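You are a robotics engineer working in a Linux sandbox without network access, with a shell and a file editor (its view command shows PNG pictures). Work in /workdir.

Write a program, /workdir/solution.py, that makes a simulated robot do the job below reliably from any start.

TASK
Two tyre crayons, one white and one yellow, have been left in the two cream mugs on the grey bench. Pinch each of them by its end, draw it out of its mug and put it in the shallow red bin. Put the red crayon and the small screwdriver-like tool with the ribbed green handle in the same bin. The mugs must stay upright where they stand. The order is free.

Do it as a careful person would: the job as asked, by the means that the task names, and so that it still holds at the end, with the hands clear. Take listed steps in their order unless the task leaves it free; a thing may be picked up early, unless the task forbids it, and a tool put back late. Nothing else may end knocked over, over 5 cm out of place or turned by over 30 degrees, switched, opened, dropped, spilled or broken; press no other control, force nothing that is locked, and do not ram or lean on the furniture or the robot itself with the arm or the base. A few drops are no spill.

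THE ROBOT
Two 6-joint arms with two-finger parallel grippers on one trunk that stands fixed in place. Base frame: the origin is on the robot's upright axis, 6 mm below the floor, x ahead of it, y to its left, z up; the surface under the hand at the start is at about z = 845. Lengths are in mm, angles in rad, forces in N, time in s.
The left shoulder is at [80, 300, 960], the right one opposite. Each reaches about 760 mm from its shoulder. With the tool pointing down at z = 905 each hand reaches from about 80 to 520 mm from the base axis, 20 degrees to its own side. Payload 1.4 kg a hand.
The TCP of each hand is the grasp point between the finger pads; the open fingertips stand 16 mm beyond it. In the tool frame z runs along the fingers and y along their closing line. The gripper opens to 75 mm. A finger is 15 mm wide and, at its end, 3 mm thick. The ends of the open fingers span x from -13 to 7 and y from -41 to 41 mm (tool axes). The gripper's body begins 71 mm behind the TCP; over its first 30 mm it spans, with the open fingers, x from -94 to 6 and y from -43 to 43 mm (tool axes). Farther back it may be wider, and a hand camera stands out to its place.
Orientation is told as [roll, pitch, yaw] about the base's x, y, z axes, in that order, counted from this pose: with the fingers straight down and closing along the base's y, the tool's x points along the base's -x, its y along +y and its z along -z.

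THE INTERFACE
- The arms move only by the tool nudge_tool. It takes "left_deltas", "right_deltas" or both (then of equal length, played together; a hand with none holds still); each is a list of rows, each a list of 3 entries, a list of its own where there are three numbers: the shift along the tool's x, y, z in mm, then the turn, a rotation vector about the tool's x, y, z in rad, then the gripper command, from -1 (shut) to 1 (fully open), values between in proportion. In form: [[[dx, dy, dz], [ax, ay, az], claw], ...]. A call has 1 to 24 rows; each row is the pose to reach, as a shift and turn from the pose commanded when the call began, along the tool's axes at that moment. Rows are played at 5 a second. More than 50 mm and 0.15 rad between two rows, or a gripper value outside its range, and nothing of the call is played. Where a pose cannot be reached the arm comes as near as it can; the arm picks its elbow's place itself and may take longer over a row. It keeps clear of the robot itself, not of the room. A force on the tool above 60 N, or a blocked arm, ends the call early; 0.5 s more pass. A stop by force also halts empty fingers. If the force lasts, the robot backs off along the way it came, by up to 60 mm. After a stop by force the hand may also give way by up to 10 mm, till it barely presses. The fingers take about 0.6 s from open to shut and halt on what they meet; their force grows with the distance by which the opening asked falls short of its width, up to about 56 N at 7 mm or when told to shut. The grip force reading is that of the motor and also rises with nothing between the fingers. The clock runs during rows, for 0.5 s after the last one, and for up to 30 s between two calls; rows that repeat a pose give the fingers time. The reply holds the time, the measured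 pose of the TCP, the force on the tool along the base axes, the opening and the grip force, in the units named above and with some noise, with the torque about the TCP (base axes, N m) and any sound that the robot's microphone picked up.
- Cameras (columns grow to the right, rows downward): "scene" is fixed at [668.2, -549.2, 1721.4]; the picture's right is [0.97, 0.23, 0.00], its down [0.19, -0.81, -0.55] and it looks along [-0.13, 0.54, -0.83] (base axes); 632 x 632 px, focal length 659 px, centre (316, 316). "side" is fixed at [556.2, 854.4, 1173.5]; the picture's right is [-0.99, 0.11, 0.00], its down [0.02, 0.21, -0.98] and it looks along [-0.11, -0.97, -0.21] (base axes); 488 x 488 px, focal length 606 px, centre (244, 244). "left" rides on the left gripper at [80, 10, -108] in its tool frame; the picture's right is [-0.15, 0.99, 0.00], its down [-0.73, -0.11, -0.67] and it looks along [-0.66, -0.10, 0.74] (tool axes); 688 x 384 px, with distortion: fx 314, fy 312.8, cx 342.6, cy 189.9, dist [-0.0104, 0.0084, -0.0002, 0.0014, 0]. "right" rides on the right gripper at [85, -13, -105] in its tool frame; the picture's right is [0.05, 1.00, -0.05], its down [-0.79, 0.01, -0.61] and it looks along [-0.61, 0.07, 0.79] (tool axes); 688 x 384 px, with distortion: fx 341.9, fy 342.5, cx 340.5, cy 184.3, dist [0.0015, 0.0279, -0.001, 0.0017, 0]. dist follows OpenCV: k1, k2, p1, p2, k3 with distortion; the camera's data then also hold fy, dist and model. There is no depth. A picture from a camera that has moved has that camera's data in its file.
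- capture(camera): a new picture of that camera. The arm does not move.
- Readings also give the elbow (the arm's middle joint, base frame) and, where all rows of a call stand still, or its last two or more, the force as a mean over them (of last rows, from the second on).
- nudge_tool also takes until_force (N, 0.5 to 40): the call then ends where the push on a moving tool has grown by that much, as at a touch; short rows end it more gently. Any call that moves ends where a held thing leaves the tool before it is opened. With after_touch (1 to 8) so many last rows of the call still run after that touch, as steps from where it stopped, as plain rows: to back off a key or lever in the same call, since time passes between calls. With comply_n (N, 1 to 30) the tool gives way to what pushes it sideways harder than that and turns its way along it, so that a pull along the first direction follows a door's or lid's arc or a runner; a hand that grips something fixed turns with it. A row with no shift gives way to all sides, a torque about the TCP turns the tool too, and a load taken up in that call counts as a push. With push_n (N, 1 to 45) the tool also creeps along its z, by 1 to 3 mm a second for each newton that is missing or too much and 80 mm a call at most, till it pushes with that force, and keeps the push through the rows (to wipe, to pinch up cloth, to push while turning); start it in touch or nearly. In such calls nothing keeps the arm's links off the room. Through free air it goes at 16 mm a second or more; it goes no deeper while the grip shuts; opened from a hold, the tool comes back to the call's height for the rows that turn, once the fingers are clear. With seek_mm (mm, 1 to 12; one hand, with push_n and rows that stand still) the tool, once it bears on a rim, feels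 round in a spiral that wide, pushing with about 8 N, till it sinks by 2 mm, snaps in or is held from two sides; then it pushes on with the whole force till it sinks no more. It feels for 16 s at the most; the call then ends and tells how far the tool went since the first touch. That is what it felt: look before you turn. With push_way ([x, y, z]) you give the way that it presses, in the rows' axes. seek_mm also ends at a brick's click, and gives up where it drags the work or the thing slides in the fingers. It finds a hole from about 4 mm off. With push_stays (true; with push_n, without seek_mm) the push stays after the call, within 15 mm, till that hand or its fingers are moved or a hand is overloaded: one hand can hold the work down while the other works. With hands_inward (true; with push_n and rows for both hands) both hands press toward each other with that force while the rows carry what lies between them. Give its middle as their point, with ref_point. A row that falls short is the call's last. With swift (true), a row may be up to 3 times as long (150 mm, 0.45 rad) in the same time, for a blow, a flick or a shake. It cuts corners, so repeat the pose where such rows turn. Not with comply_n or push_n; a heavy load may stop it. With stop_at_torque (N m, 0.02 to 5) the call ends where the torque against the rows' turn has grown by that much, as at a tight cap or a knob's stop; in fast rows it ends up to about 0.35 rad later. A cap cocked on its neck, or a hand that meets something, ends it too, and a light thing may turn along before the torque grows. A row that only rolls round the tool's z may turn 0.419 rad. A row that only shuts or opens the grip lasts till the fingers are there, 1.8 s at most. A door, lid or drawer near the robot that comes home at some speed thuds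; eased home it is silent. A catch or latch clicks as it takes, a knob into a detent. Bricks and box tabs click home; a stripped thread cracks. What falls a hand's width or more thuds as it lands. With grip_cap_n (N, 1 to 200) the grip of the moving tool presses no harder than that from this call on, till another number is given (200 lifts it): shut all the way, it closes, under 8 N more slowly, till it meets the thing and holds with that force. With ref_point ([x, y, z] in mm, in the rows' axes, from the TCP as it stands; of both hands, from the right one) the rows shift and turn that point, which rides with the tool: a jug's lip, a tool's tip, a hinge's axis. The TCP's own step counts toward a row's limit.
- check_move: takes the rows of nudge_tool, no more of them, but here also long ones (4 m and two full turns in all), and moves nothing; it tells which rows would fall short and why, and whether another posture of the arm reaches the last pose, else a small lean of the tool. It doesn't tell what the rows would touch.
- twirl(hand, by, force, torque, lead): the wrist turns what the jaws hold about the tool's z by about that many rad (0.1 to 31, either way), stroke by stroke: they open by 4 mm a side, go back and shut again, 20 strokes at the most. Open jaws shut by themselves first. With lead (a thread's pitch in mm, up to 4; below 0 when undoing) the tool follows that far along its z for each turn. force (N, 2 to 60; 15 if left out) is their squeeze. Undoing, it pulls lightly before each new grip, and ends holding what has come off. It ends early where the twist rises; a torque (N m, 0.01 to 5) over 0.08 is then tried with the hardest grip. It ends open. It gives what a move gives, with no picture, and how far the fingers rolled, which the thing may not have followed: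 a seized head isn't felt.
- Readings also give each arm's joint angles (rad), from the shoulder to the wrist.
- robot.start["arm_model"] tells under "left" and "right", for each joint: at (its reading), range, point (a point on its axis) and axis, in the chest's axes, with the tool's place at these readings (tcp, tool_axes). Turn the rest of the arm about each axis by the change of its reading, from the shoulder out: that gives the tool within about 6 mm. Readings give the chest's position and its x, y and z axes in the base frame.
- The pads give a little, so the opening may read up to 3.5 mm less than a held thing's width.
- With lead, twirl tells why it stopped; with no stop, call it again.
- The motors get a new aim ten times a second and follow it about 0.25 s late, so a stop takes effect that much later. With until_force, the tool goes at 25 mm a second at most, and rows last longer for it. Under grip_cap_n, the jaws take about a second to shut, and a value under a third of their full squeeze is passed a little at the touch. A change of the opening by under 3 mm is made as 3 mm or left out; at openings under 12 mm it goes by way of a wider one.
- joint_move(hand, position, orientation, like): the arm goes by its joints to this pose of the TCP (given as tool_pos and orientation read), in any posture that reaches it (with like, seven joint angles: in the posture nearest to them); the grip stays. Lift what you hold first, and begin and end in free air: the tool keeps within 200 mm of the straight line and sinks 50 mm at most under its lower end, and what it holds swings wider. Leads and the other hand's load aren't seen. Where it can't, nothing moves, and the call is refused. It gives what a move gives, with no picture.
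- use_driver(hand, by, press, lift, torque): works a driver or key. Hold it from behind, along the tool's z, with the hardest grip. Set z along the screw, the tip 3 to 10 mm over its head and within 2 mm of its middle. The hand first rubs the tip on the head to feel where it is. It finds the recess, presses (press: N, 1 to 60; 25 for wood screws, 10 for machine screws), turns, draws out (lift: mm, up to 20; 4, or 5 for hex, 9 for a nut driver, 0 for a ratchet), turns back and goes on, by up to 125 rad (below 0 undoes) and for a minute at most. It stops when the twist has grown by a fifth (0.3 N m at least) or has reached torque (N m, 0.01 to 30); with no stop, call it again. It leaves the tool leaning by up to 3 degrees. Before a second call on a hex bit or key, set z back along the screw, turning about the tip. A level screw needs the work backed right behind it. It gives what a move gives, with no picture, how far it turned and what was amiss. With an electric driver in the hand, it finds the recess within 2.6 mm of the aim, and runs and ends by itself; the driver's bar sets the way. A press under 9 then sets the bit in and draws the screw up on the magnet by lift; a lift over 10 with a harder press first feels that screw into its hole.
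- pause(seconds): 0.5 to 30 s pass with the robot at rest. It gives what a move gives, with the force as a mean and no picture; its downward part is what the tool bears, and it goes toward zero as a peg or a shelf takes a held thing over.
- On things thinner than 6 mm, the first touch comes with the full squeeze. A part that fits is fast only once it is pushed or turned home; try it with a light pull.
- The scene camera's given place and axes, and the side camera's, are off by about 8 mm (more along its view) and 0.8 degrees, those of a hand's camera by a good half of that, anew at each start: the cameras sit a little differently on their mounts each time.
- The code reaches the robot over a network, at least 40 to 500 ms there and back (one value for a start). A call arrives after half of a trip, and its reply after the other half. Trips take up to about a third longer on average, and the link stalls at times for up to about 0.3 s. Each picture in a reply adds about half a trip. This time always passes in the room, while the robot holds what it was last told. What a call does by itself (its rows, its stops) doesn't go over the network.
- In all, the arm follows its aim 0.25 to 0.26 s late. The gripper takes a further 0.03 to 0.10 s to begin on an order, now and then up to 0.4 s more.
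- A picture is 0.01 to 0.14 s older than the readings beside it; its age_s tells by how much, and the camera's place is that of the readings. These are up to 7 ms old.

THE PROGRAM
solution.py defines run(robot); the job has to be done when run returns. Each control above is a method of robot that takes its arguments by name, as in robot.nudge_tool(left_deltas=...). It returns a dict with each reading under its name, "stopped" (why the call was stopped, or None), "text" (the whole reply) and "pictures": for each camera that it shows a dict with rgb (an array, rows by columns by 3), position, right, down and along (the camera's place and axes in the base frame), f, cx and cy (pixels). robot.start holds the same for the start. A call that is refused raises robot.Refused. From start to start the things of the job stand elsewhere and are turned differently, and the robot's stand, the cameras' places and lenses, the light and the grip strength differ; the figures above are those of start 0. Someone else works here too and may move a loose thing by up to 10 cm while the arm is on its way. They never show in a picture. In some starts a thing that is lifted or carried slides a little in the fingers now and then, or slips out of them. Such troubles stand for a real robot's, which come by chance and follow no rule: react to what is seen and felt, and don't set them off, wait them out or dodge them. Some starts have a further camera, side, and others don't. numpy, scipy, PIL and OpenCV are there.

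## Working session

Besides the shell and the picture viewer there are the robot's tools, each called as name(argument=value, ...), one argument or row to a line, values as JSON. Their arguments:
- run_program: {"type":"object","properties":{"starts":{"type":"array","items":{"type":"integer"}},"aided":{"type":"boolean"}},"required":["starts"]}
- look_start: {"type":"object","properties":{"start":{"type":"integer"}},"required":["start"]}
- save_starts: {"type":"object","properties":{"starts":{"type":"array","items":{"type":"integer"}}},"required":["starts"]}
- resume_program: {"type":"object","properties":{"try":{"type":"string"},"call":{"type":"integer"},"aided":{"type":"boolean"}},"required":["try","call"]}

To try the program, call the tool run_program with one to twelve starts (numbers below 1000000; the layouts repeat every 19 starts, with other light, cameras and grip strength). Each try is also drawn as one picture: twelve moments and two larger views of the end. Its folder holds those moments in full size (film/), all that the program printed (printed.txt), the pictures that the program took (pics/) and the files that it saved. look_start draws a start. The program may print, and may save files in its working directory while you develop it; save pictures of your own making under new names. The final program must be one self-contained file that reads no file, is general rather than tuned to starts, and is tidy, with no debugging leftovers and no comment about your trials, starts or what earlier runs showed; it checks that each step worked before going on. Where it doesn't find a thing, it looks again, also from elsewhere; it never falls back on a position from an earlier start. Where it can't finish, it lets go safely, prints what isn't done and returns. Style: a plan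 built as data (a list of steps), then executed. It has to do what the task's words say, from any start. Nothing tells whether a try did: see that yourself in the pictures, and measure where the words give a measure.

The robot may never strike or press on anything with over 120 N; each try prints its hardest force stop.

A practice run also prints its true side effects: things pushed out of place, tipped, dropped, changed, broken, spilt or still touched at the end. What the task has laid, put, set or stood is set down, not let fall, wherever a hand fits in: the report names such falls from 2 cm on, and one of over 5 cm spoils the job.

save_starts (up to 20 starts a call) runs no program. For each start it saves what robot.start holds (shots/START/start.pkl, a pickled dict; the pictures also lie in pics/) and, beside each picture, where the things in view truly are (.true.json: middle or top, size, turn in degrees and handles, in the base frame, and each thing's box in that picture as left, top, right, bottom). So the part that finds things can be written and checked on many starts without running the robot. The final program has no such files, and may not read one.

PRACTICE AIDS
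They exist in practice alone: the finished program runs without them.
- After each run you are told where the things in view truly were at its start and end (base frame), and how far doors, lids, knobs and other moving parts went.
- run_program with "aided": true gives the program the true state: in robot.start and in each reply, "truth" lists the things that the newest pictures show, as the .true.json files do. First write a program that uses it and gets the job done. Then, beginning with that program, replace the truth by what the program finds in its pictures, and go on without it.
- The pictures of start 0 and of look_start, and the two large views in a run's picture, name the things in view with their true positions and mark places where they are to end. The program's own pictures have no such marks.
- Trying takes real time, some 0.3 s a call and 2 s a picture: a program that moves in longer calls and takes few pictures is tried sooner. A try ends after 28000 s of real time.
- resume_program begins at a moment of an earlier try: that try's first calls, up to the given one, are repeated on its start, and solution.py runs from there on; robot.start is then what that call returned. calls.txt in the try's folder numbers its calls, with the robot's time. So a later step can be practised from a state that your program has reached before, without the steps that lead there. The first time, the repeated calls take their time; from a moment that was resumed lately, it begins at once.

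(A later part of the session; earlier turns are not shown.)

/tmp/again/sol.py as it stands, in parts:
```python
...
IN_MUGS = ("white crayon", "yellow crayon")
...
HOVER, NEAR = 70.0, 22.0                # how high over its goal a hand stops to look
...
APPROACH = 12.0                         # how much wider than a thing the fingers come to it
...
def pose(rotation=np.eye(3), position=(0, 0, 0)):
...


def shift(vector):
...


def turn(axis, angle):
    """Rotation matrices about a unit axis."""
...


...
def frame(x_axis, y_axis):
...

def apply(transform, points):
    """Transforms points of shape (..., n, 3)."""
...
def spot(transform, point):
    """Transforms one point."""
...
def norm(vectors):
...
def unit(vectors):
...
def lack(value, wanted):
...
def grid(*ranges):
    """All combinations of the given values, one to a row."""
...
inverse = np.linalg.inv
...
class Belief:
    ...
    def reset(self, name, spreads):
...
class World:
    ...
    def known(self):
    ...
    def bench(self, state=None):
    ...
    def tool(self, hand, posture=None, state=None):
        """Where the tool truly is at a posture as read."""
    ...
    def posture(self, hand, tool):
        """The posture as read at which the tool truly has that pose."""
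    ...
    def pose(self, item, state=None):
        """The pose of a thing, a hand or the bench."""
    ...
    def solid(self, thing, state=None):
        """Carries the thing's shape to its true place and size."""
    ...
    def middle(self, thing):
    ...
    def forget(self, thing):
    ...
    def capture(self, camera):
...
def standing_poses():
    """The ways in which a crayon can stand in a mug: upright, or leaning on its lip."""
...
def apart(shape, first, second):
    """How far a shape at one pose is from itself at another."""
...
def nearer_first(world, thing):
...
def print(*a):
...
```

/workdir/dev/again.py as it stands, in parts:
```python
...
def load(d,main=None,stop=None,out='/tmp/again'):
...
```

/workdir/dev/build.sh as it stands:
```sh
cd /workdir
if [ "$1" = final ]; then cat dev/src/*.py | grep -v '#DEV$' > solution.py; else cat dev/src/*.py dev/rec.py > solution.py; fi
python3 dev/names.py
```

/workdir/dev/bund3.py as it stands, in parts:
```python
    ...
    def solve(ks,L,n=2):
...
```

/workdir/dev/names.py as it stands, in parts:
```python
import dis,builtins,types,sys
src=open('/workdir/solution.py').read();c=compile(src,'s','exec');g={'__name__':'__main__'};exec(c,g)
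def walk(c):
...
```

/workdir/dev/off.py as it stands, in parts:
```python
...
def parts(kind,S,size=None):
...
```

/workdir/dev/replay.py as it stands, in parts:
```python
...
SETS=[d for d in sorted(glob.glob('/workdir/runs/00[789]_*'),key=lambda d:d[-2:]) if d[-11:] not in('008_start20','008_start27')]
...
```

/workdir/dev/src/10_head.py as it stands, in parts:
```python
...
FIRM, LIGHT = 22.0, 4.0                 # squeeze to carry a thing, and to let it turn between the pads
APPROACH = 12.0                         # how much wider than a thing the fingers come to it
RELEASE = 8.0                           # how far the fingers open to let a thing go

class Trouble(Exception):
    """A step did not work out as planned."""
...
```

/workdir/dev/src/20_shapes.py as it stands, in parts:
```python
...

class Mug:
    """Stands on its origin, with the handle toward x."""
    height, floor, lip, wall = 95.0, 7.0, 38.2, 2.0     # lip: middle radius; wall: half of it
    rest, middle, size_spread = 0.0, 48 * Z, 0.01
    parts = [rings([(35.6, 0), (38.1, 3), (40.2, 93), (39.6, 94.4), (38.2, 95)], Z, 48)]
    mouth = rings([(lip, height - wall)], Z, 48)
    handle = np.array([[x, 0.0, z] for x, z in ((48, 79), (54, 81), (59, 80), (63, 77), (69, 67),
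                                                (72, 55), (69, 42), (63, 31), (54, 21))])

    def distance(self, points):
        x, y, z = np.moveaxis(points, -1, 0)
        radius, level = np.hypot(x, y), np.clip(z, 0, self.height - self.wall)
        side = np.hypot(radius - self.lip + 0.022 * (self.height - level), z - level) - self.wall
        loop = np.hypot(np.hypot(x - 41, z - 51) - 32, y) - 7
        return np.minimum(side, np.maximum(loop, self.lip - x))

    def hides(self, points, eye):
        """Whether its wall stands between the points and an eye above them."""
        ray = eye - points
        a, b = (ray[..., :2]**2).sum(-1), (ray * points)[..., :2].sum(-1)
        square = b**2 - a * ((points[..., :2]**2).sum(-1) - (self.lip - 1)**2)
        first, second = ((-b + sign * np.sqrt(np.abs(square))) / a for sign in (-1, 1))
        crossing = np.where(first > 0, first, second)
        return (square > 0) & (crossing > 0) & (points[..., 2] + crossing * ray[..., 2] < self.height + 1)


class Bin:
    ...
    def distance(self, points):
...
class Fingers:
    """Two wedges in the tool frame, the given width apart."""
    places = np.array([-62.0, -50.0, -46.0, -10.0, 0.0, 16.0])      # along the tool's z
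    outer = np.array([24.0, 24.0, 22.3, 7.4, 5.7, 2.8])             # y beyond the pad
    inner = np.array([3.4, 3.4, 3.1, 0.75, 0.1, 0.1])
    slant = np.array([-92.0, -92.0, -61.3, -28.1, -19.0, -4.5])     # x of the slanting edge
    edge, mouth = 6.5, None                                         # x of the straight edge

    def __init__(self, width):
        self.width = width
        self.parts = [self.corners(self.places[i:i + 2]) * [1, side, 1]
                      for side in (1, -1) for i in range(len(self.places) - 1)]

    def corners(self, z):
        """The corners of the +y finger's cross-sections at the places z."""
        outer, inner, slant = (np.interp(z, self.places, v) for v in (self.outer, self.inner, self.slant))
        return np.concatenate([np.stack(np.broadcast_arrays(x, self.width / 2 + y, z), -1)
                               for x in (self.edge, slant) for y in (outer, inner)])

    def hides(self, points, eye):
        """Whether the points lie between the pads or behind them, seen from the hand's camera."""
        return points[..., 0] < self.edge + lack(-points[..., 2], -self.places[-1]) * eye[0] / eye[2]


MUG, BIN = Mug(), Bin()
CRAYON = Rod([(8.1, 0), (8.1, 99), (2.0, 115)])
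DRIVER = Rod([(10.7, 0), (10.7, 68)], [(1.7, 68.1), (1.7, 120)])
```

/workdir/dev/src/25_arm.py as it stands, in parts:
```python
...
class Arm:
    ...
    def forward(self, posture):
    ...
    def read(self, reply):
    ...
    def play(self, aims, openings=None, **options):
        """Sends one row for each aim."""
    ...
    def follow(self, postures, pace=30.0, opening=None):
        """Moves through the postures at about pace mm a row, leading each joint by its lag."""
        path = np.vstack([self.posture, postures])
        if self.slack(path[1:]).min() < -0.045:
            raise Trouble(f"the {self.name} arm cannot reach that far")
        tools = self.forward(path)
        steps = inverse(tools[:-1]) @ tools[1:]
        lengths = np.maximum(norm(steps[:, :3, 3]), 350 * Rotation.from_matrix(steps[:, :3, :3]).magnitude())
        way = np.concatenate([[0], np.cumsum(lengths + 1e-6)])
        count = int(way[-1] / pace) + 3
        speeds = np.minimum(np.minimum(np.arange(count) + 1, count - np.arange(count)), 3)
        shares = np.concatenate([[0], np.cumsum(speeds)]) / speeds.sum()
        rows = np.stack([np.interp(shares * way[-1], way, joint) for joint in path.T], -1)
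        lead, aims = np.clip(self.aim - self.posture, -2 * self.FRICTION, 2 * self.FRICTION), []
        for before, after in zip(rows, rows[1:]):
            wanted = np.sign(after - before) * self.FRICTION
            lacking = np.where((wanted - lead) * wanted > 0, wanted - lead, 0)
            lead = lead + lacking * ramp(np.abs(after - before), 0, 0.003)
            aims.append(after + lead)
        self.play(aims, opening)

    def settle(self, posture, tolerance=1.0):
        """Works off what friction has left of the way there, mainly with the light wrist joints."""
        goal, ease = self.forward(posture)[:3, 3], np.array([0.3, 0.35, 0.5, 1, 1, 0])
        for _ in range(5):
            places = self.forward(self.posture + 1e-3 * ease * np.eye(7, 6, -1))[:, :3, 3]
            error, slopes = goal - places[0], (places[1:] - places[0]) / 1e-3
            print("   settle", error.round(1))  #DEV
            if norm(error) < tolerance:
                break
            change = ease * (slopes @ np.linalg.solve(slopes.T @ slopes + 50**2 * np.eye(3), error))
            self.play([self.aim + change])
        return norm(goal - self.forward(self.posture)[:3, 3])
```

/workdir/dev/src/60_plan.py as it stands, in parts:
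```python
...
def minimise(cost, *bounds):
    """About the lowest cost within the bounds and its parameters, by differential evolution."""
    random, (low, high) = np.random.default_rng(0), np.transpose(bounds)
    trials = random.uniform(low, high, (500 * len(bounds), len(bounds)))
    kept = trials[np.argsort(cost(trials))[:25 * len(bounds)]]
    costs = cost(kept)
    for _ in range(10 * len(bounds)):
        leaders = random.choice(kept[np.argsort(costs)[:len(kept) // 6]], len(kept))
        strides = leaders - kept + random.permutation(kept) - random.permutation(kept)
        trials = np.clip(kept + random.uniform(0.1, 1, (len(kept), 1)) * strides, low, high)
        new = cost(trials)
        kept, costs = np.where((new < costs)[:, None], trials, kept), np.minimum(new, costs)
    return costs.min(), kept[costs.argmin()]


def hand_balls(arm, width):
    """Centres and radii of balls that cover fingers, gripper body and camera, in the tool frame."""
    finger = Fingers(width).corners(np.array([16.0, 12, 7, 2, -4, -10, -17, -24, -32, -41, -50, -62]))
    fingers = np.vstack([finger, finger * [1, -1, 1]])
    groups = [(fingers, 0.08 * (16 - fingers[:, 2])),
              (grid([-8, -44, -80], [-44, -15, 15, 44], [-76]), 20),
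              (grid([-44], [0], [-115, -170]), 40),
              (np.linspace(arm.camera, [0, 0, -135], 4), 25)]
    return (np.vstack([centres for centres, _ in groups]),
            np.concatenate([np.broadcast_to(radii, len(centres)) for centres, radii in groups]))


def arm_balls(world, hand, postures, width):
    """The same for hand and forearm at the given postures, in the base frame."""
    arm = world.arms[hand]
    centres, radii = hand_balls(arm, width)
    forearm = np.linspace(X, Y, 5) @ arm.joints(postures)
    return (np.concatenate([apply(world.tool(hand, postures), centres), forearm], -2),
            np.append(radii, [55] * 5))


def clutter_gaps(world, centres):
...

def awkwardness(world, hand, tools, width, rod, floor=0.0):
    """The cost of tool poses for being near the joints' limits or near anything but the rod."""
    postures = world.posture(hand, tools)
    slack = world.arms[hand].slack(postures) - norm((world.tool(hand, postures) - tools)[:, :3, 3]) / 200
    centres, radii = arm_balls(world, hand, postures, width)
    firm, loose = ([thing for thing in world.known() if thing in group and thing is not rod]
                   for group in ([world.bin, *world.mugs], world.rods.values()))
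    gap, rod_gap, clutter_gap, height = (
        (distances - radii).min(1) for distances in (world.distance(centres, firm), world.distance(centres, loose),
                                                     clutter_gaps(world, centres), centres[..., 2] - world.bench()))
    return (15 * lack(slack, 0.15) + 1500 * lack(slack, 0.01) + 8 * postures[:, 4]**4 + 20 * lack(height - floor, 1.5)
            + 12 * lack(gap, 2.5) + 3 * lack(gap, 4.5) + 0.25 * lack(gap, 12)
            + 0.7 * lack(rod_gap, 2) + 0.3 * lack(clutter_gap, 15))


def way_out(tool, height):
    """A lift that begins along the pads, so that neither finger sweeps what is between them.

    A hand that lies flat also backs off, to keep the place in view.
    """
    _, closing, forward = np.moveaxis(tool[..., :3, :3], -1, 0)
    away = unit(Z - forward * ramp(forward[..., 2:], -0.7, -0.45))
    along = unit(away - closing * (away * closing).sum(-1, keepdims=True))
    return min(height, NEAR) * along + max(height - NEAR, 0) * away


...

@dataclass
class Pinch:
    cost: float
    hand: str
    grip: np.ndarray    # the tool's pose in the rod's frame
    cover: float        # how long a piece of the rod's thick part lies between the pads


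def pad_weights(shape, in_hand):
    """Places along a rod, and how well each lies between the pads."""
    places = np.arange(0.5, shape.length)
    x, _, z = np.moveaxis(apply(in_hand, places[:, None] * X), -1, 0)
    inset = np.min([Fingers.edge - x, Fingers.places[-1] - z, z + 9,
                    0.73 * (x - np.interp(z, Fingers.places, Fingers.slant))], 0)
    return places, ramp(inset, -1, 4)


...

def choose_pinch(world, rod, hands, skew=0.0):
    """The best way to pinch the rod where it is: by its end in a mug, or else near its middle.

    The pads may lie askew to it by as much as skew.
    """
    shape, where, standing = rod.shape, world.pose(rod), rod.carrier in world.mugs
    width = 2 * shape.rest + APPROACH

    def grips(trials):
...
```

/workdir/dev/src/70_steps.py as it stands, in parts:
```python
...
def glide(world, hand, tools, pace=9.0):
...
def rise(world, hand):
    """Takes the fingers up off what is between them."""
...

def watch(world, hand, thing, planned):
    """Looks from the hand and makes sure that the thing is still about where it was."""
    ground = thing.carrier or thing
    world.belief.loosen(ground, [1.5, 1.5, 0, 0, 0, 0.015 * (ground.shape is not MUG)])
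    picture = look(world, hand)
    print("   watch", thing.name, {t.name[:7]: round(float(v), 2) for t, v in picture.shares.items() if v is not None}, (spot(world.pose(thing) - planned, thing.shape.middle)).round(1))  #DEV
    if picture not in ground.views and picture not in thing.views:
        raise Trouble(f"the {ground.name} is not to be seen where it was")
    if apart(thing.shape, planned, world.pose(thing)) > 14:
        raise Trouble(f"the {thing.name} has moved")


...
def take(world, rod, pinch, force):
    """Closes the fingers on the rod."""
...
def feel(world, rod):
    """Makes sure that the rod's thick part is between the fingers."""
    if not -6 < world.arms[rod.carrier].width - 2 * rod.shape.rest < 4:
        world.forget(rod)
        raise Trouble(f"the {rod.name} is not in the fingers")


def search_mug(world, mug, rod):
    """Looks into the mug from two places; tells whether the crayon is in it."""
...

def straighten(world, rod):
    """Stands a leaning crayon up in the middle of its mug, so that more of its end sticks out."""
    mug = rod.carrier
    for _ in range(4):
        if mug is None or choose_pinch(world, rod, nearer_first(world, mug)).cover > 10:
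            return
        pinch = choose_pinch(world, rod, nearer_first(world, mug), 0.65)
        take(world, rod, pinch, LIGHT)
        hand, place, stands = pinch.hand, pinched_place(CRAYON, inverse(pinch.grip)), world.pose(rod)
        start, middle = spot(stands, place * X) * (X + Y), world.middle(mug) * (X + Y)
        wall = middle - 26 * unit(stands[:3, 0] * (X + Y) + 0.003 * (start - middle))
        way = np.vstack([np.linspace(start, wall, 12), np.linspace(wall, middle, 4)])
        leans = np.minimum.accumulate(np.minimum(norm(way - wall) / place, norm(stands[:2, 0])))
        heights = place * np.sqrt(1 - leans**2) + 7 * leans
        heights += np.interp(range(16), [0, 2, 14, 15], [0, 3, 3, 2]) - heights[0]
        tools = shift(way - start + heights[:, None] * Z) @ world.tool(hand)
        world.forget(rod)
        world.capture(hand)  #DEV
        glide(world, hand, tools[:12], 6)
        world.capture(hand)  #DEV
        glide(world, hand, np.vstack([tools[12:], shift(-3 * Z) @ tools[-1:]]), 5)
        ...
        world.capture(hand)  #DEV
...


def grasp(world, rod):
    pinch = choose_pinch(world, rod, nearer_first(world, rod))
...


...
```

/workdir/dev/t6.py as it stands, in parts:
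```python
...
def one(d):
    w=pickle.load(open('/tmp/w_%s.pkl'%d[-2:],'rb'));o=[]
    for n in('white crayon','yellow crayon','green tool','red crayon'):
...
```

View /workdir/dev/a.png

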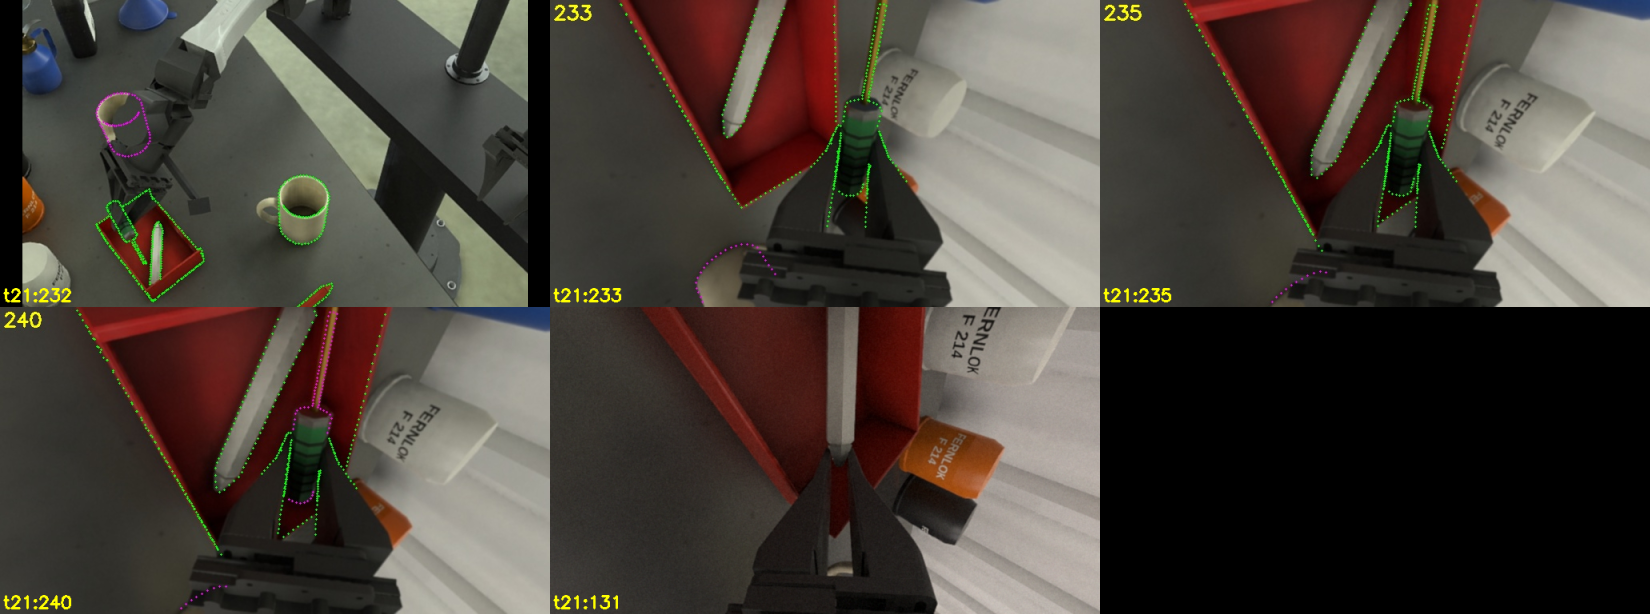

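```bash
cd /workdir && python3 - <<'EOF'
p='dev/src/20_shapes.py'
s=open(p).read()
s=s.replace('''class Mug:
''','''def corner_distance(beside, over):
    """The distance from a block, for points so far beside it and over it."""
    return np.hypot(np.maximum(beside, 0), np.maximum(over, 0)) + np.minimum(np.maximum(beside, over), 0)


class Mug:
''')
s=s.replace('''    def hides(self, points, eye):
        """Whether its wall stands''','''    def clearances(self, points):
        """Distances from the wall for what has to keep inside it, and for what has to keep outside."""
        inside, over = self.lip - norm(points[..., :2]), points[..., 2] - self.height + self.wall
        return [corner_distance(side * (inside + 0.022 * over), over) - self.wall for side in (1, -1)]

    def hides(self, points, eye):
        """Whether its wall stands''')
s=s.replace('''    def hides(self, points, eye):
        """Whether a wall stands''','''    def clearances(self, points):
        """Distances from the walls for what has to keep inside them, and for what has to keep outside."""
        room, z = self.room(points), points[..., 2]
        high_room = self.room(np.maximum(points, [-np.inf, 0, 0]))
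        return [np.minimum(corner_distance(room, z - self.low), corner_distance(high_room, z - self.height)),
                corner_distance(-room - self.wall, z - self.height)]

    def hides(self, points, eye):
        """Whether a wall stands''')
s=s.replace('''                      for side in (1, -1) for i in range(len(self.places) - 1)]
''','''                      for side in (1, -1) for i in range(len(self.places) - 1)]
        self.parts.append(grid([-94, 12], [-56, 56], [-90, -63]))
''').replace('"""Two wedges in the tool frame, the given width apart."""','"""Two wedges on the gripper\'s body, the given width apart, in the tool frame."""')
a=s.index('''
    def hides(self, points, eye):
        """Whether the points lie between''');b=s.index('\n\nMUG, BIN =')
s=s[:a]+s[b:]
open(p,'w').write(s)

p='dev/src/25_arm.py'
s=open(p).read()
a=s.index("        goal, ease = self.forward");
s=s[:a]+'''        goal, ease = self.forward(posture)[:3, 3], np.array([0.3, 0.35, 0.5, 1, 1, 0])
        for _ in range(5):
            places = self.forward(self.posture + 1e-3 * ease * np.eye(7, 6, -1))[:, :3, 3]
            error, slopes = goal - places[0], (places[1:] - places[0]) / 1e-3
            if norm(error) < tolerance or np.abs(self.aim - self.posture).max() > 0.035:
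                break
            change = ease * (slopes @ np.linalg.solve(slopes.T @ slopes + 50**2 * np.eye(3), error))
            self.play([self.aim + np.clip(change, -0.025, 0.025)])
        print("   settle", _, (goal - self.forward(self.posture)[:3, 3]).round(1), (1000 * (self.aim - self.posture)).round())  #DEV
        return norm(goal - self.forward(self.posture)[:3, 3])


'''
open(p,'w').write(s)

p='dev/src/60_plan.py'
s=open(p).read()
a=s.index('def hand_balls');b=s.index('def arm_balls')
s=s[:a]+'''def hand_balls(arm, width):
    """Centres and radii of balls that cover fingers, gripper body and camera, in the tool frame."""
    finger = Fingers(width).corners(np.array([16.0, 12, 7, 2, -4, -10, -17, -24, -32, -40, -47, -50, -62]))
    finger = np.vstack([finger, [[1, width / 2 + 1.5, 16], [1, 0, 16], [-80, width / 2 + 22, -49]]])
    fingers = np.vstack([finger, finger * [1, -1, 1]])
    groups = [(fingers, 0.06 * (16 - fingers[:, 2])),
              (grid([-8, -44, -80], [-44, -15, 15, 44], [-76]), 20),
              (grid([-44], [0], [-115, -170]), 40),
              (np.linspace(arm.camera, [0, 0, -135], 4), 25)]
    return (np.vstack([centres for centres, _ in groups]),
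            np.concatenate([np.broadcast_to(radii, len(centres)) for centres, radii in groups]))


'''+s[b:]
a=s.index('def awkwardness');b=s.index('def way_out')
s=s[:a]+'''def wall_gap(world, centres, radii):
    """The least gap between the balls and bin or mugs; the fingers may not straddle a wall."""
    holders, fingers = [thing for thing in world.known() if thing.shape in (BIN, MUG)], radii < 10
    gap = (world.distance(centres[:, ~fingers], holders) - radii[~fingers]).min(1)
    for holder in holders:
        near = norm(centres[:, 0] - world.middle(holder)) < 210
        points = apply(inverse(world.solid(holder)), centres[near][:, fingers])
        either_side = (holder.shape.clearances(points) - radii[fingers]).min(-1).max(0)
        gap[near] = np.minimum(gap[near], either_side)
    return gap


def awkwardness(world, hand, tools, width, rod, floor=0.0):
    """The cost of tool poses for being near the joints' limits or near anything but the rod."""
    postures = world.posture(hand, tools)
    slack = world.arms[hand].slack(postures) - norm((world.tool(hand, postures) - tools)[:, :3, 3]) / 200
    centres, radii = arm_balls(world, hand, postures, width)
    rods = [other for other in world.rods.values() if other in world.known() and other is not rod]
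    gap = wall_gap(world, centres, radii)
    rod_gap, clutter_gap, height = ((distances - radii).min(1) for distances in (
        world.distance(centres, rods), clutter_gaps(world, centres), centres[..., 2] - world.bench()))
    return (15 * lack(slack, 0.15) + 1500 * lack(slack, 0.01) + 8 * postures[:, 4]**4
            + 20 * lack(gap, 2.5) + 3 * lack(gap, 4.5) + 0.25 * lack(gap, 12)
            + 20 * lack(height - floor, 1.5) + 0.7 * lack(rod_gap, 2) + 0.3 * lack(clutter_gap, 15))


'''+s[b:]
a=s.index('@dataclass\nclass Pinch');b=s.index('def pad_weights')
s=s[:a]+'''@dataclass
class Pinch:
    cost: float
    hand: str
    grip: np.ndarray    # the tool's pose in the rod's frame
    cover: float        # how long a piece of the rod's thick part lies between the pads
    lean: float         # the lean that is left when the hand has stood the rod up


'''+s[b:]
a=s.index('def choose_pinch');b=s.index('@dataclass\nclass Laying')
s=s[:a]+'''def stood_up(world, rod, lean, share=1.0):
    """The crayon's pose on the way to standing in the middle of its mug with that lean."""
    where, share = world.pose(rod), np.asarray(share)
    change = share * (np.arccos(min(where[2, 0], 1)) - lean)
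    foot = spot(world.pose(rod.carrier), np.multiply.outer(MUG.floor + CRAYON.rest * lean, Z))
    return pose(turn(unit(np.cross(where[:3, 0], Z)), change) @ where[:3, :3],
                where[:3, 3] + share[..., None] * (foot - where[:3, 3]))


def choose_pinch(world, rod, hands, to_stand_up=False):
    """The best way to pinch the rod where it is: by its end in a mug, or else near its middle."""
    shape, where, standing = rod.shape, world.pose(rod), rod.carrier in world.mugs
    width = 2 * shape.rest + APPROACH

    def grips(trials):
        place, spin, slant, depth, skew, _ = np.moveaxis(trials, -1, 0)
        rotation = turn(X, spin) @ turn(Z, skew) @ turn(Y, -np.pi / 2 - slant) @ turn(Z, roll)
        return pose(rotation, place[..., None] * X) @ shift(-depth[..., None] * Z + X)

    def covers(grip):
        places, weights = pad_weights(shape, inverse(grip))
        return weights @ (places < shape.body), weights @ (places >= shape.body)

    def cost(trials):
        tools, (thick, thin) = where @ grips(trials), covers(grips(trials))
        place, _, slant, depth, skew, lean = trials.T
        passed = [tools, shift(way_out(tools, NEAR)) @ tools]
        if to_stand_up:
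            costs = 1.5 * lack(thick + thin, 20) + 4 * lack(thick + thin, 9) + 40 * skew**2 + 40 * lean
            passed.append(stood_up(world, rod, lean) @ grips(trials))
        elif standing:
            costs = 1.5 * lack(thick + 0.3 * thin, 20) + 12 * np.abs(slant - 1.15)
        else:
            costs = 0.02 * (place - 0.55 * shape.body)**2 + 2.5 * lack(-depth, -8) + 4 * (slant - np.pi / 2)**2
        return (costs + 15 * tools[:, 2, 1]**2 + 200 * lack(-tools[:, 2, 2], 0.35)
                + np.max([awkwardness(world, hand, poses, width, rod) for poses in passed], 0))

    bounds = ([(88, 114), (-3.5, 3.5), (-0.3, 1.5), (2, 13)] if standing else
              [(15, shape.body - 12), (-0.9, 0.9), (0.5, 2.65), (6, 15)])
    bounds += [(-0.45, 0.45), (0, 0.27)] if to_stand_up else [(0, 0)] * 2
    options = []
    for hand, roll in itertools.product(hands, [0] if standing else [0, np.pi]):
        value, best = minimise(cost, *bounds)
        options.append(Pinch(value + 10 * hands.index(hand), hand, grips(best), covers(grips(best))[0], best[-1]))
        options[-1].p = best  #DEV
        if options[-1].cost < 10:
            break
    return min(options, key=lambda option: option.cost)


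'''+s[b:]
s=s.replace('''    trials = random.uniform(low, high, (500 * len(bounds), len(bounds)))
    kept = trials[np.argsort(cost(trials))[:25 * len(bounds)]]
    costs = cost(kept)
    for _ in range(10 * len(bounds)):
''','''    free = np.count_nonzero(high - low)
    trials = random.uniform(low, high, (500 * free, len(bounds)))
    kept = trials[np.argsort(cost(trials))[:25 * free]]
    costs = cost(kept)
    for _ in range(10 * free):
''')
open(p,'w').write(s)

p='dev/src/20_shapes.py'
s=open(p).read()
s=s.replace('''        loop = np.hypot(np.hypot(x - 41, z - 51) - 32, y) - 7
        return np.minimum(side, np.maximum(loop, self.lip - x))
''','''        return np.minimum(side, self.handle_distance(points))

    def handle_distance(self, points):
        x, y, z = np.moveaxis(points, -1, 0)
        return np.maximum(np.hypot(np.hypot(x - 41, z - 51) - 32, y) - 7, self.lip - x)
''')
s=s.replace('''        return [corner_distance(side * (inside + 0.022 * over), over) - self.wall for side in (1, -1)]
''','''        within, without = (corner_distance(side * (inside + 0.022 * over), over) - self.wall for side in (1, -1))
        return [within, np.minimum(without, self.handle_distance(points))]
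''')
open(p,'w').write(s)
EOF
cat > dev/t8.py <<'EOF'
from replay import *
from multiprocessing import Pool
def ld(d):
    w=pickle.load(open('/tmp/w_%s.pkl'%d[-2:],'rb'));w.belief.reset('girth',[0])
    return w
def gap(w,h,T,wd):
    return wall_gap(w,*arm_balls(w,h,w.posture(h,T[None]),wd))[0]
def one(d):
    w=ld(d);o=[];R=np.random.default_rng(SETS.index(d));P=standing_poses();P=P[P[:,2,0]<np.cos(np.radians(33.5))]
    for n in IN_MUGS:
        rod=w.rods[n];t0=time.process_time()
        if len(sys.argv)>1: rod.base=P[R.integers(len(P))]
        if rod.base[2,0]>.99: continue
        g=choose_pinch(w,rod,nearer_first(w,rod),True);T=w.pose(rod)@g.grip;v=w.middle(rod)-w.arms[g.hand].base;a=w.pose(rod)[:3,0]
        o.append('%s %s %s r%3.0f lean%3.0f az%4.0f c%3.0f cov%3.0f/%2.0f s%4.0f b%4.0f skew%4.0f left%3.0f bank%3.0f tilt%3.0f j5%4.0f gap%4.1f %.0fs'%(d[-2:],n[0],g.hand[0],norm(v[:2]),57*np.arccos(a[2]),np.angle(complex(*a[:2])/complex(*v[:2]),True),g.cost,g.cover,pad_weights(CRAYON,inverse(g.grip))[1].sum(),g.p[0],g.p[2]*57,g.p[4]*57,g.p[5]*57,57*np.arcsin(abs(T[2,1])),57*np.arccos(-T[2,2]),57*w.posture(g.hand,T)[4],gap(w,g.hand,T,28),time.process_time()-t0))
    return o
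if __name__=='__main__': print('\n'.join(sorted(sum(Pool(2).map(one,SETS,1),[]),key=lambda l:abs(float(l.split('az')[1][:4])))))
EOF
cd dev; time python3 t8.py hard
```

```text
t6 w l r503 lean 35 az  -8 c  0 cov 18/24 s  88 b  54 skew   0 left  0 bank  0 tilt 19 j5   2 gap15.0 1s
20 y r r536 lean 35 az  18 c  0 cov 18/27 s  88 b  62 skew  -0 left  0 bank  2 tilt 27 j5  -4 gap15.0 1s
27 w l r565 lean 35 az  18 c  0 cov 17/30 s  88 b  69 skew  -1 left  0 bank  3 tilt 34 j5  -5 gap15.0 1s
31 w l r631 lean 35 az -18 c  0 cov 17/23 s  88 b  79 skew   1 left  0 bank  3 tilt 45 j5   6 gap15.0 1s
26 w l r370 lean 35 az -20 c  0 cov 20/22 s  88 b  40 skew   0 left  0 bank  1 tilt  6 j5  -1 gap15.0 1s
20 w l r476 lean 35 az -22 c  0 cov 19/22 s  88 b  48 skew   0 left  0 bank  2 tilt 14 j5   1 gap15.0 1s
34 w l r409 lean 35 az  33 c  0 cov 21/22 s  88 b  37 skew   0 left  0 bank  3 tilt  4 j5   2 gap15.0 1s
19 w l r544 lean 35 az -35 c  0 cov 18/28 s  88 b  63 skew   1 left  0 bank  8 tilt 30 j5   2 gap15.0 1s
28 w l r410 lean 35 az -38 c  0 cov 20/22 s  88 b  42 skew   0 left  0 bank  6 tilt  9 j5  -1 gap15.0 1s
28 y r r354 lean 35 az -41 c  0 cov 22/23 s  88 b  30 skew  -0 left  0 bank  2 tilt  5 j5  -6 gap15.0 1s
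37 w l r403 lean 35 az  41 c  0 cov 21/22 s  88 b  36 skew   0 left  0 bank  5 tilt  5 j5   3 gap15.0 1s
29 w l r430 lean 35 az  47 c  0 cov 21/22 s  88 b  36 skew   0 left  0 bank  6 tilt  7 j5   4 gap15.0 1s
19 y r r660 lean 35 az  55 c  2 cov 10/21 s  95 b  86 skew  -4 left  0 bank 15 tilt 57 j5  -9 gap15.0 1s
33 w l r527 lean 35 az  55 c  1 cov 18/24 s  88 b  54 skew  -2 left  0 bank 14 tilt 26 j5   2 gap15.0 1s
22 y r r431 lean 35 az  57 c  1 cov 20/22 s  88 b  41 skew  -0 left  0 bank 10 tilt 12 j5   5 gap15.0 1s
26 y r r359 lean 35 az  61 c  0 cov 23/24 s  88 b  23 skew   1 left  0 bank  2 tilt 12 j5  10 gap15.0 1s
24 w l r497 lean 35 az -68 c  1 cov 20/22 s  88 b  39 skew   0 left  0 bank 13 tilt 15 j5  -5 gap15.0 1s
30 w l r449 lean 35 az  70 c  1 cov 21/22 s  88 b  36 skew   0 left  0 bank 10 tilt 11 j5   7 gap15.0 1s
37 y r r671 lean 35 az -78 c  3 cov 17/29 s  88 b  69 skew   6 left  0 bank 23 tilt 53 j5   1 gap15.0 1s
21 w l r484 lean 35 az -84 c  1 cov 23/24 s  88 b  27 skew  -2 left  0 bank 10 tilt 12 j5  -9 gap15.0 1s
27 y r r625 lean 35 az -96 c  4 cov 19/26 s  88 b  47 skew   7 left  0 bank 26 tilt 44 j5  -9 gap15.0 1s
t6 y r r672 lean 35 az  98 c  4 cov 18/31 s  88 b  67 skew  -9 left  0 bank 26 tilt 69 j5  10 gap15.0 1s
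31 y r r619 lean 35 az-111 c  3 cov 19/23 s  88 b  50 skew   9 left  0 bank 21 tilt 69 j5 -25 gap15.0 1s
32 w l r406 lean 35 az 113 c  0 cov 22/22 s  88 b -10 skew  -3 left  0 bank  4 tilt 26 j5  25 gap15.0 1s
33 y r r638 lean 35 az 121 c  3 cov 19/22 s  88 b  45 skew  -9 left  0 bank 18 tilt 69 j5  27 gap15.0 1s
29 y l r548 lean 35 az-124 c  2 cov 23/24 s  88 b  22 skew   9 left  0 bank 10 tilt 52 j5 -33 gap15.0 1s
23 y r r603 lean 35 az-126 c  2 cov 20/22 s  88 b  41 skew   8 left  0 bank 15 tilt 69 j5 -28 gap15.0 1s
32 y r r484 lean 35 az-127 c  2 cov 22/22 s  88 b   8 skew   7 left  0 bank  2 tilt 42 j5 -34 gap15.0 1s
22 w l r617 lean 35 az-133 c  2 cov 13/28 s  88 b  40 skew   7 left  0 bank 13 tilt 69 j5 -22 gap15.0 1s
36 w l r481 lean 35 az 133 c  1 cov 23/23 s  88 b  15 skew  -6 left  0 bank  5 tilt 48 j5  28 gap15.0 1s
21 y r r547 lean 35 az 140 c  1 cov 23/24 s  88 b  23 skew  -6 left  0 bank  6 tilt 56 j5  28 gap15.0 1s
35 w l r453 lean 35 az 143 c  0 cov 22/22 s  88 b   8 skew  -3 left  0 bank  1 tilt 42 j5  25 gap15.0 1s
30 y r r432 lean 35 az-144 c  0 cov 22/22 s  88 b   3 skew   2 left  0 bank  0 tilt 38 j5 -24 gap15.0 1s
34 y r r561 lean 35 az-147 c  1 cov 23/24 s  88 b  27 skew   5 left  0 bank  6 tilt 60 j5 -26 gap15.0 1s
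24 y r r526 lean 35 az-171 c  0 cov 23/24 s  88 b  23 skew   0 left  0 bank  0 tilt 58 j5  -9 gap15.0 1s
23 w l r436 lean 35 az 173 c  0 cov 22/22 s  88 b   8 skew  -0 left  0 bank  0 tilt 42 j5   5 gap15.0 1s
35 y r r332 lean 35 az 174 c  0 cov 22/22 s  88 b  -4 skew  -0 left  0 bank  0 tilt 31 j5   6 gap15.0 1s
36 y r r549 lean 35 az 178 c  0 cov 20/25 s  88 b  28 skew   0 left  0 bank  0 tilt 63 j5  -0 gap15.0 1s
real	0m18.889s
user	0m33.691s
sys	0m1.058s
```

```bash
cd /workdir/dev && sed -i "s/^    return w$/    for t,s in zip(w.things,(BIN,MUG,MUG,DRIVER,CRAYON,CRAYON,CRAYON)): t.shape=s\n    return w/" t8.py && time python3 t8.py hard | awk 'NR%2==0' && python3 t8.py | awk 'NR%2==0'
```

```text
20 y r r536 lean 35 az  18 c 28 cov  0/ 9 s 112 b  67 skew  17 left  0 bank 10 tilt 33 j5  -9 gap 2.8 4s
31 w l r631 lean 35 az -18 c 26 cov 13/13 s  90 b  81 skew  -2 left 10 bank  2 tilt 47 j5  21 gap 2.9 3s
20 w l r476 lean 35 az -22 c 25 cov  0/ 9 s 113 b  60 skew  13 left  0 bank 13 tilt 38 j5 -30 gap 3.4 4s
19 w l r544 lean 35 az -35 c 25 cov  0/ 9 s 112 b  70 skew  12 left  0 bank 17 tilt 52 j5 -34 gap 3.7 4s
28 y r r354 lean 35 az -41 c 24 cov  0/ 9 s 112 b  71 skew  12 left  0 bank 17 tilt 53 j5 -35 gap 4.0 3s
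29 w l r430 lean 35 az  47 c 24 cov  0/ 9 s 112 b  83 skew -12 left  0 bank 20 tilt 69 j5  37 gap 4.3 3s
33 w l r527 lean 35 az  55 c 24 cov  0/ 9 s 112 b  81 skew -13 left  0 bank 20 tilt 69 j5  32 gap 3.9 3s
26 y r r359 lean 35 az  61 c 23 cov  0/ 9 s 112 b  76 skew -13 left  0 bank 19 tilt 64 j5  31 gap 4.2 4s
30 w l r449 lean 35 az  70 c 21 cov  0/ 9 s 112 b  82 skew -11 left  0 bank 21 tilt 69 j5  16 gap 4.4 3s
21 w l r484 lean 35 az -84 c 22 cov  0/ 9 s 112 b  76 skew   9 left  0 bank 24 tilt 69 j5  -7 gap 4.4 3s
t6 y r r672 lean 35 az  98 c 22 cov  0/ 9 s 112 b  79 skew  -9 left  0 bank 24 tilt 69 j5 -16 gap 4.4 3s
32 w l r406 lean 35 az 113 c 22 cov  0/ 9 s 113 b  53 skew -10 left  0 bank 22 tilt 69 j5  28 gap 4.5 3s
29 y l r548 lean 35 az-124 c 23 cov  0/ 9 s 114 b  53 skew  12 left  0 bank 20 tilt 69 j5  -5 gap 4.2 3s
32 y r r484 lean 35 az-127 c 21 cov  0/10 s 114 b  46 skew  11 left  0 bank 19 tilt 65 j5 -15 gap 4.4 4s
36 w l r481 lean 35 az 133 c 20 cov  0/10 s 114 b  45 skew -11 left  0 bank 19 tilt 64 j5  -1 gap 4.4 3s
35 w l r453 lean 35 az 143 c 21 cov  0/10 s 114 b  45 skew -13 left  0 bank 19 tilt 62 j5 -13 gap 4.4 4s
34 y r r561 lean 35 az-147 c 20 cov  0/10 s 114 b  45 skew  10 left  0 bank 19 tilt 66 j5   8 gap 4.4 3s
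23 w l r436 lean 35 az 173 c 24 cov  0/10 s 114 b -17 skew -11 left  0 bank 15 tilt 42 j5  33 gap 3.4 3s
36 y r r549 lean 35 az 178 c 27 cov  0/10 s 114 b  42 skew  -9 left  0 bank 14 tilt 69 j5 -42 gap 2.7 4s
33 w l r539 lean 21 az  -6 c  6 cov  2/17 s 104 b  55 skew   2 left  0 bank  4 tilt 35 j5  12 gap 4.5 2s
29 y l r563 lean 21 az   8 c  6 cov  2/17 s 104 b  56 skew  -3 left  0 bank  5 tilt 36 j5 -14 gap 4.5 2s
35 y r r341 lean 23 az  15 c  5 cov  2/18 s 103 b  52 skew   3 left  0 bank  0 tilt 29 j5 -10 gap 4.5 1s
34 y r r561 lean 26 az  29 c 12 cov  0/15 s 107 b  58 skew -11 left  0 bank 10 tilt 43 j5  25 gap 4.4 3s
26 y r r365 lean 25 az -74 c  9 cov  1/16 s 102 b  43 skew   3 left  0 bank  0 tilt 18 j5  17 gap 4.3 2s
30 w l r452 lean 35 az  76 c 21 cov  0/10 s 111 b  77 skew -11 left  0 bank 23 tilt 69 j5  19 gap 4.4 3s
35 w l r455 lean 35 az 108 c 20 cov  0/10 s 112 b  54 skew -12 left  0 bank 20 tilt 69 j5  26 gap 4.4 3s
27 y r r613 lean 20 az 115 c  6 cov  3/19 s 104 b  53 skew -10 left  0 bank  9 tilt 51 j5 -21 gap 4.4 2s
22 y r r420 lean 18 az 126 c  4 cov  4/20 s 106 b  31 skew  -8 left  0 bank 10 tilt 30 j5 -11 gap 4.4 2s
19 y r r663 lean 33 az-127 c 18 cov  0/12 s 111 b  56 skew  10 left  0 bank 20 tilt 69 j5   7 gap 4.3 4s
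36 w l r474 lean 23 az-130 c  7 cov  2/18 s 107 b  37 skew  10 left  0 bank 13 tilt 40 j5  10 gap 4.4 1s
22 w l r617 lean 32 az-146 c 18 cov  0/12 s 111 b  53 skew  13 left  0 bank 15 tilt 69 j5  28 gap 4.4 3s
29 w l r420 lean 20 az-166 c  6 cov  2/18 s 108 b  27 skew   8 left  0 bank 12 tilt 34 j5  24 gap 4.4 1s
32 w l r387 lean 18 az-177 c  4 cov  3/18 s 106 b  38 skew   1 left  0 bank  0 tilt 57 j5  -2 gap 4.7 1s
real	1m6.965s
user	2m3.160s
sys	0m2.739s
```

```bash
cd /workdir && python3 - <<'EOF'
p='dev/src/70_steps.py'
s=open(p).read()
a=s.index('def straighten');b=s.index('def grasp')
s=s[:a]+'''def stand_up(world, rod):
    """Stands a leaning crayon up in the middle of its mug, so that more of its end sticks out."""
    mug = rod.carrier
    for _ in range(3):
        if mug is None or choose_pinch(world, rod, nearer_first(world, mug)[:1]).cover > 10:
            return
        pinch = choose_pinch(world, rod, nearer_first(world, mug), to_stand_up=True)
        hand, stood = pinch.hand, world.pose(mug)
        take(world, rod, pinch, FIRM / 2)
        if not THINNEST < world.arms[hand].width < 2 * CRAYON.rest + 4:
            raise Trouble(f"the end of the {rod.name} is not in the fingers")
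        grip = inverse(world.pose(rod)) @ world.tool(hand)
        tools = stood_up(world, rod, pinch.lean, np.linspace(0, 1, 13)) @ grip
        world.forget(rod)
        world.capture(hand)  #DEV
        glide(world, hand, shift(4 * Z) @ tools[1:4], 5)
        watch(world, hand, mug, world.pose(mug), 4)
        glide(world, hand, shift(4 * Z) @ tools[4:], 5)
        glide(world, hand, shift(-2 * Z) @ tools[-1:], 3)
        world.arms[hand].settle(world.posture(hand, shift(-Z) @ tools[-1]), 2)
        print("   width", world.arms[hand].width)  #DEV
        world.capture(hand)  #DEV
        world.arms[hand].grip(2 * CRAYON.rest + APPROACH)
        world.capture(hand)  #DEV
        rise(world, hand)
        if not search_mug(world, mug, rod):
            raise Trouble(f"the {rod.name} is not to be seen in its mug")


'''+s[b:]
s=s.replace("hand, stood = pinch.hand, world.pose(mug)","hand = pinch.hand")
s=s.replace("def watch(world, hand, thing, planned):","def watch(world, hand, thing, planned, limit=14):").replace("world.pose(thing)) > 14:","world.pose(thing)) > limit:")
s=s.replace('''    """Makes sure that the rod's thick part is between the fingers."""
    if not -6 < world.arms[rod.carrier].width - 2 * rod.shape.rest < 4:''','''    """Makes sure that the rod is between the fingers."""
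    if not THINNEST < world.arms[rod.carrier].width < 2 * rod.shape.rest + 4:''')
open(p,'w').write(s)
p='dev/src/10_head.py'
s=open(p).read()
s=s.replace('''RELEASE = 8.0 ''','''THINNEST = 5.5                          # fingers that close farther than this hold no rod
RELEASE = 8.0 ''')
open(p,'w').write(s)
p='dev/src/25_arm.py'
s=open(p).read()
s=s.replace('''        lead, aims = np.clip(self.aim - self.posture, -2 * self.FRICTION, 2 * self.FRICTION), []
''','''        lead = np.clip(self.aim - self.posture, -2 * self.FRICTION, 2 * self.FRICTION)
        aims = [self.posture + lead]
''')
open(p,'w').write(s)
EOF
sed -i 's/straighten/stand_up/' dev/src/80_run.py; sh dev/build.sh
```

```text
1519 lines
```

run_program(
  starts=[19,21,27,30],
  aided=true,
)

```text
start 19: the program ran to its end; ended at 426 s after 214 calls; force stops 0; side effects: spares11 is still touched; picture: runs/014_start19/film.png
truly, at the start (base frame, mm): tyre crayon middle [516.0, 230.0, 854.0], turned -119.0 degrees; parts bin middle [660.0, 54.0, 870.0], turned -5.0 degrees; tyre crayon middle [593.0, 193.0, 910.0], turned 112.0 degrees; valve core driver middle [716.0, -286.0, 856.0], turned -143.0 degrees; tyre crayon middle [692.0, -108.0, 904.0], turned -95.0 degrees; mug middle [612.0, 189.0, 893.0], turned 10.0 degrees; mug middle [677.0, -110.0, 893.0], turned -160.0 degrees; funnel middle [407.0, -516.0, 908.0], turned 63.0 degrees; brake disc middle [542.0, 530.0, 868.0], turned -106.0 degrees; motor oil bottle middle [657.0, -576.0, 957.0], turned 102.0 degrees; oil filter middle [786.0, 210.0, 892.0], turned -91.0 degrees; lid middle [657.0, -576.0, 1061.0], turned 102.0 degrees
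truly, at the end (base frame, mm): tyre crayon middle [297.0, 300.0, 1061.0], turned 7.0 degrees; parts bin middle [665.0, 52.0, 870.0], turned -6.0 degrees; tyre crayon middle [695.0, 43.0, 856.0], turned -139.0 degrees; valve core driver middle [716.0, -286.0, 856.0], turned -143.0 degrees; tyre crayon middle [682.0, -92.0, 904.0], turned -42.0 degrees; mug middle [612.0, 189.0, 893.0], turned 10.0 degrees; mug middle [663.0, -99.0, 893.0], turned -144.0 degrees; funnel middle [407.0, -516.0, 908.0], turned 63.0 degrees; brake disc middle [542.0, 530.0, 868.0], turned -106.0 degrees
stand_up: the right arm cannot reach that far
stand_up: the end of the yellow crayon is not in the fingers
stand_up: the right mug is not to be seen where it was
stand_up: the right mug is not to be seen where it was
grasp: the green tool is not to be seen where it was
grasp: the green tool is not to be seen where it was
grasp: the green tool is not to be seen where it was
grasp: the green tool is not to be seen where it was
lay: the red crayon has shifted in the fingers
lay: the red crayon has shifted in the fingers
lay: the red crayon has shifted in the fingers
lay: the red bin has moved
Not done: the green tool is not in the bin.
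Not done: the red crayon is not in the bin.
Not done: the yellow crayon is not in the bin.

start 21: the program ran to its end; ended at 529 s after 302 calls; force stops 0; side effects: parts bin was pushed out of place; spares11 is still touched; picture: runs/014_start21/film.png
truly, at the start (base frame, mm): tyre crayon middle [521.0, 208.0, 841.0], turned -174.0 degrees; parts bin middle [670.0, -19.0, 856.0], turned -82.0 degrees; tyre crayon middle [471.0, 60.0, 896.0], turned -146.0 degrees; valve core driver middle [399.0, -269.0, 843.0], turned 179.0 degrees; tyre crayon middle [600.0, -232.0, 896.0], turned 105.0 degrees; mug middle [494.0, 54.0, 880.0], turned -52.0 degrees; mug middle [615.0, -234.0, 880.0], turned 49.0 degrees; funnel middle [410.0, -560.0, 895.0], turned 142.0 degrees; motor oil bottle middle [567.0, -560.0, 944.0], turned 71.0 degrees; brake disc middle [647.0, 536.0, 855.0], turned -75.0 degrees; oil can middle [708.0, -476.0, 925.0], turned -141.0 degrees; lid middle [567.0, -560.0, 1048.0], turned 71.0 degrees; oil filter middle [818.0, -311.0, 879.0], turned -47.0 degrees; oil filter middle [815.0, 226.0, 879.0], turned -132.0 degrees; shop rag middle [430.0, -736.0, 834.0], its own corners [[546.0, -801.0, 833.0], [546.0, -798.0, 835.0], [308.0, -777.0, 835.0], [307.0, -779.0, 833.0]], 51% lying open; oil filter middle [830.0, -208.0, 879.0], turned -140.0 degrees
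truly, at the end (base frame, mm): tyre crayon middle [296.0, 300.0, 1046.0], turned -178.0 degrees; parts bin middle [705.0, -98.0, 856.0], turned -75.0 degrees; tyre crayon middle [700.0, -91.0, 842.0], turned -96.0 degrees; valve core driver middle [743.0, -92.0, 845.0], turned -75.0 degrees; tyre crayon middle [673.0, -100.0, 842.0], turned -83.0 degrees; mug middle [494.0, 55.0, 880.0], turned -49.0 degrees; mug middle [615.0, -234.0, 880.0], turned 49.0 degrees; funnel middle [410.0, -560.0, 895.0], turned 142.0 degrees; lid middle [567.0, -560.0, 1048.0], turned 71.0 degrees; motor oil bottle middle [567.0, -560.0, 944.0], turned 71.0 degrees
lay: the left arm stopped: out of reach
lay: the white crayon is not in the fingers
grasp: the white crayon has moved
grasp: the white crayon has moved
lay: the red bin has moved
lay: the red bin has moved
lay: the left hand cannot lay the red crayon in the bin
lay: the left hand cannot lay the red crayon in the bin
Not done: the red crayon is not in the bin.
Not done: the white crayon is not in the bin.

start 27: the program ran to its end; ended at 599 s after 301 calls; force stops 0; side effects: none; picture: runs/014_start27/film.png
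truly, at the start (base frame, mm): tyre crayon middle [474.0, 255.0, 840.0], turned -128.0 degrees; parts bin middle [571.0, -26.0, 856.0], turned -48.0 degrees; tyre crayon middle [616.0, 194.0, 895.0], turned -96.0 degrees; valve core driver middle [513.0, -356.0, 843.0], turned -36.0 degrees; tyre crayon middle [669.0, -196.0, 896.0], turned 134.0 degrees; mug middle [639.0, 215.0, 879.0], turned 23.0 degrees; mug middle [697.0, -190.0, 879.0], turned 45.0 degrees; brake disc middle [562.0, 517.0, 855.0], turned -101.0 degrees; funnel middle [570.0, -535.0, 894.0], turned 89.0 degrees; oil filter middle [803.0, 300.0, 878.0], turned -136.0 degrees
truly, at the end (base frame, mm): tyre crayon middle [546.0, -43.0, 842.0], turned -64.0 degrees; parts bin middle [571.0, -26.0, 856.0], turned -48.0 degrees; tyre crayon middle [583.0, -35.0, 842.0], turned 108.0 degrees; valve core driver middle [595.0, -3.0, 845.0], turned 120.0 degrees; tyre crayon middle [560.0, -18.0, 842.0], turned -72.0 degrees; mug middle [644.0, 213.0, 879.0], turned 24.0 degrees; mug middle [715.0, -197.0, 879.0], turned 63.0 degrees; brake disc middle [562.0, 517.0, 855.0], turned -101.0 degrees; funnel middle [570.0, -535.0, 894.0], turned 89.0 degrees
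stand_up: the end of the yellow crayon is not in the fingers
stand_up: the end of the yellow crayon is not in the fingers
stand_up: the end of the yellow crayon is not in the fingers
grasp: the green tool is not to be seen where it was

start 30: the program ran to its end; ended at 358 s after 193 calls; force stops 0; side effects: none; picture: runs/014_start30/film.png
truly, at the start (base frame, mm): tyre crayon middle [534.0, 339.0, 840.0], turned -163.0 degrees; parts bin middle [437.0, -8.0, 856.0], turned -175.0 degrees; tyre crayon middle [507.0, 217.0, 891.0], turned 66.0 degrees; valve core driver middle [409.0, -327.0, 843.0], turned 60.0 degrees; tyre crayon middle [461.0, -129.0, 896.0], turned -105.0 degrees; mug middle [491.0, 221.0, 879.0], turned 148.0 degrees; mug middle [458.0, -156.0, 879.0], turned -112.0 degrees; funnel middle [401.0, -481.0, 894.0], turned 83.0 degrees; brake disc middle [613.0, 537.0, 855.0], turned -35.0 degrees; oil filter middle [696.0, -209.0, 878.0], turned -56.0 degrees; oil filter middle [656.0, -67.0, 878.0], turned -38.0 degrees; motor oil bottle middle [656.0, -562.0, 943.0], turned 68.0 degrees; oil can middle [750.0, -473.0, 925.0], turned -74.0 degrees; shop rag middle [445.0, -721.0, 833.0], its own corners [[563.0, -783.0, 833.0], [563.0, -780.0, 834.0], [324.0, -766.0, 834.0], [323.0, -768.0, 833.0]], 51% lying open; oil filter middle [649.0, 253.0, 878.0], turned -45.0 degrees
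truly, at the end (base frame, mm): tyre crayon middle [452.0, -11.0, 842.0], turned 24.0 degrees; parts bin middle [441.0, -7.0, 856.0], turned -175.0 degrees; tyre crayon middle [420.0, -1.0, 842.0], turned 33.0 degrees; valve core driver middle [427.0, 29.0, 845.0], turned 16.0 degrees; tyre crayon middle [462.0, -46.0, 842.0], turned -177.0 degrees; mug middle [491.0, 223.0, 879.0], turned 148.0 degrees; mug middle [458.0, -156.0, 879.0], turned -112.0 degrees; funnel middle [401.0, -481.0, 894.0], turned 83.0 degrees; oil filter middle [649.0, 253.0, 878.0], turned -45.0 degrees
```

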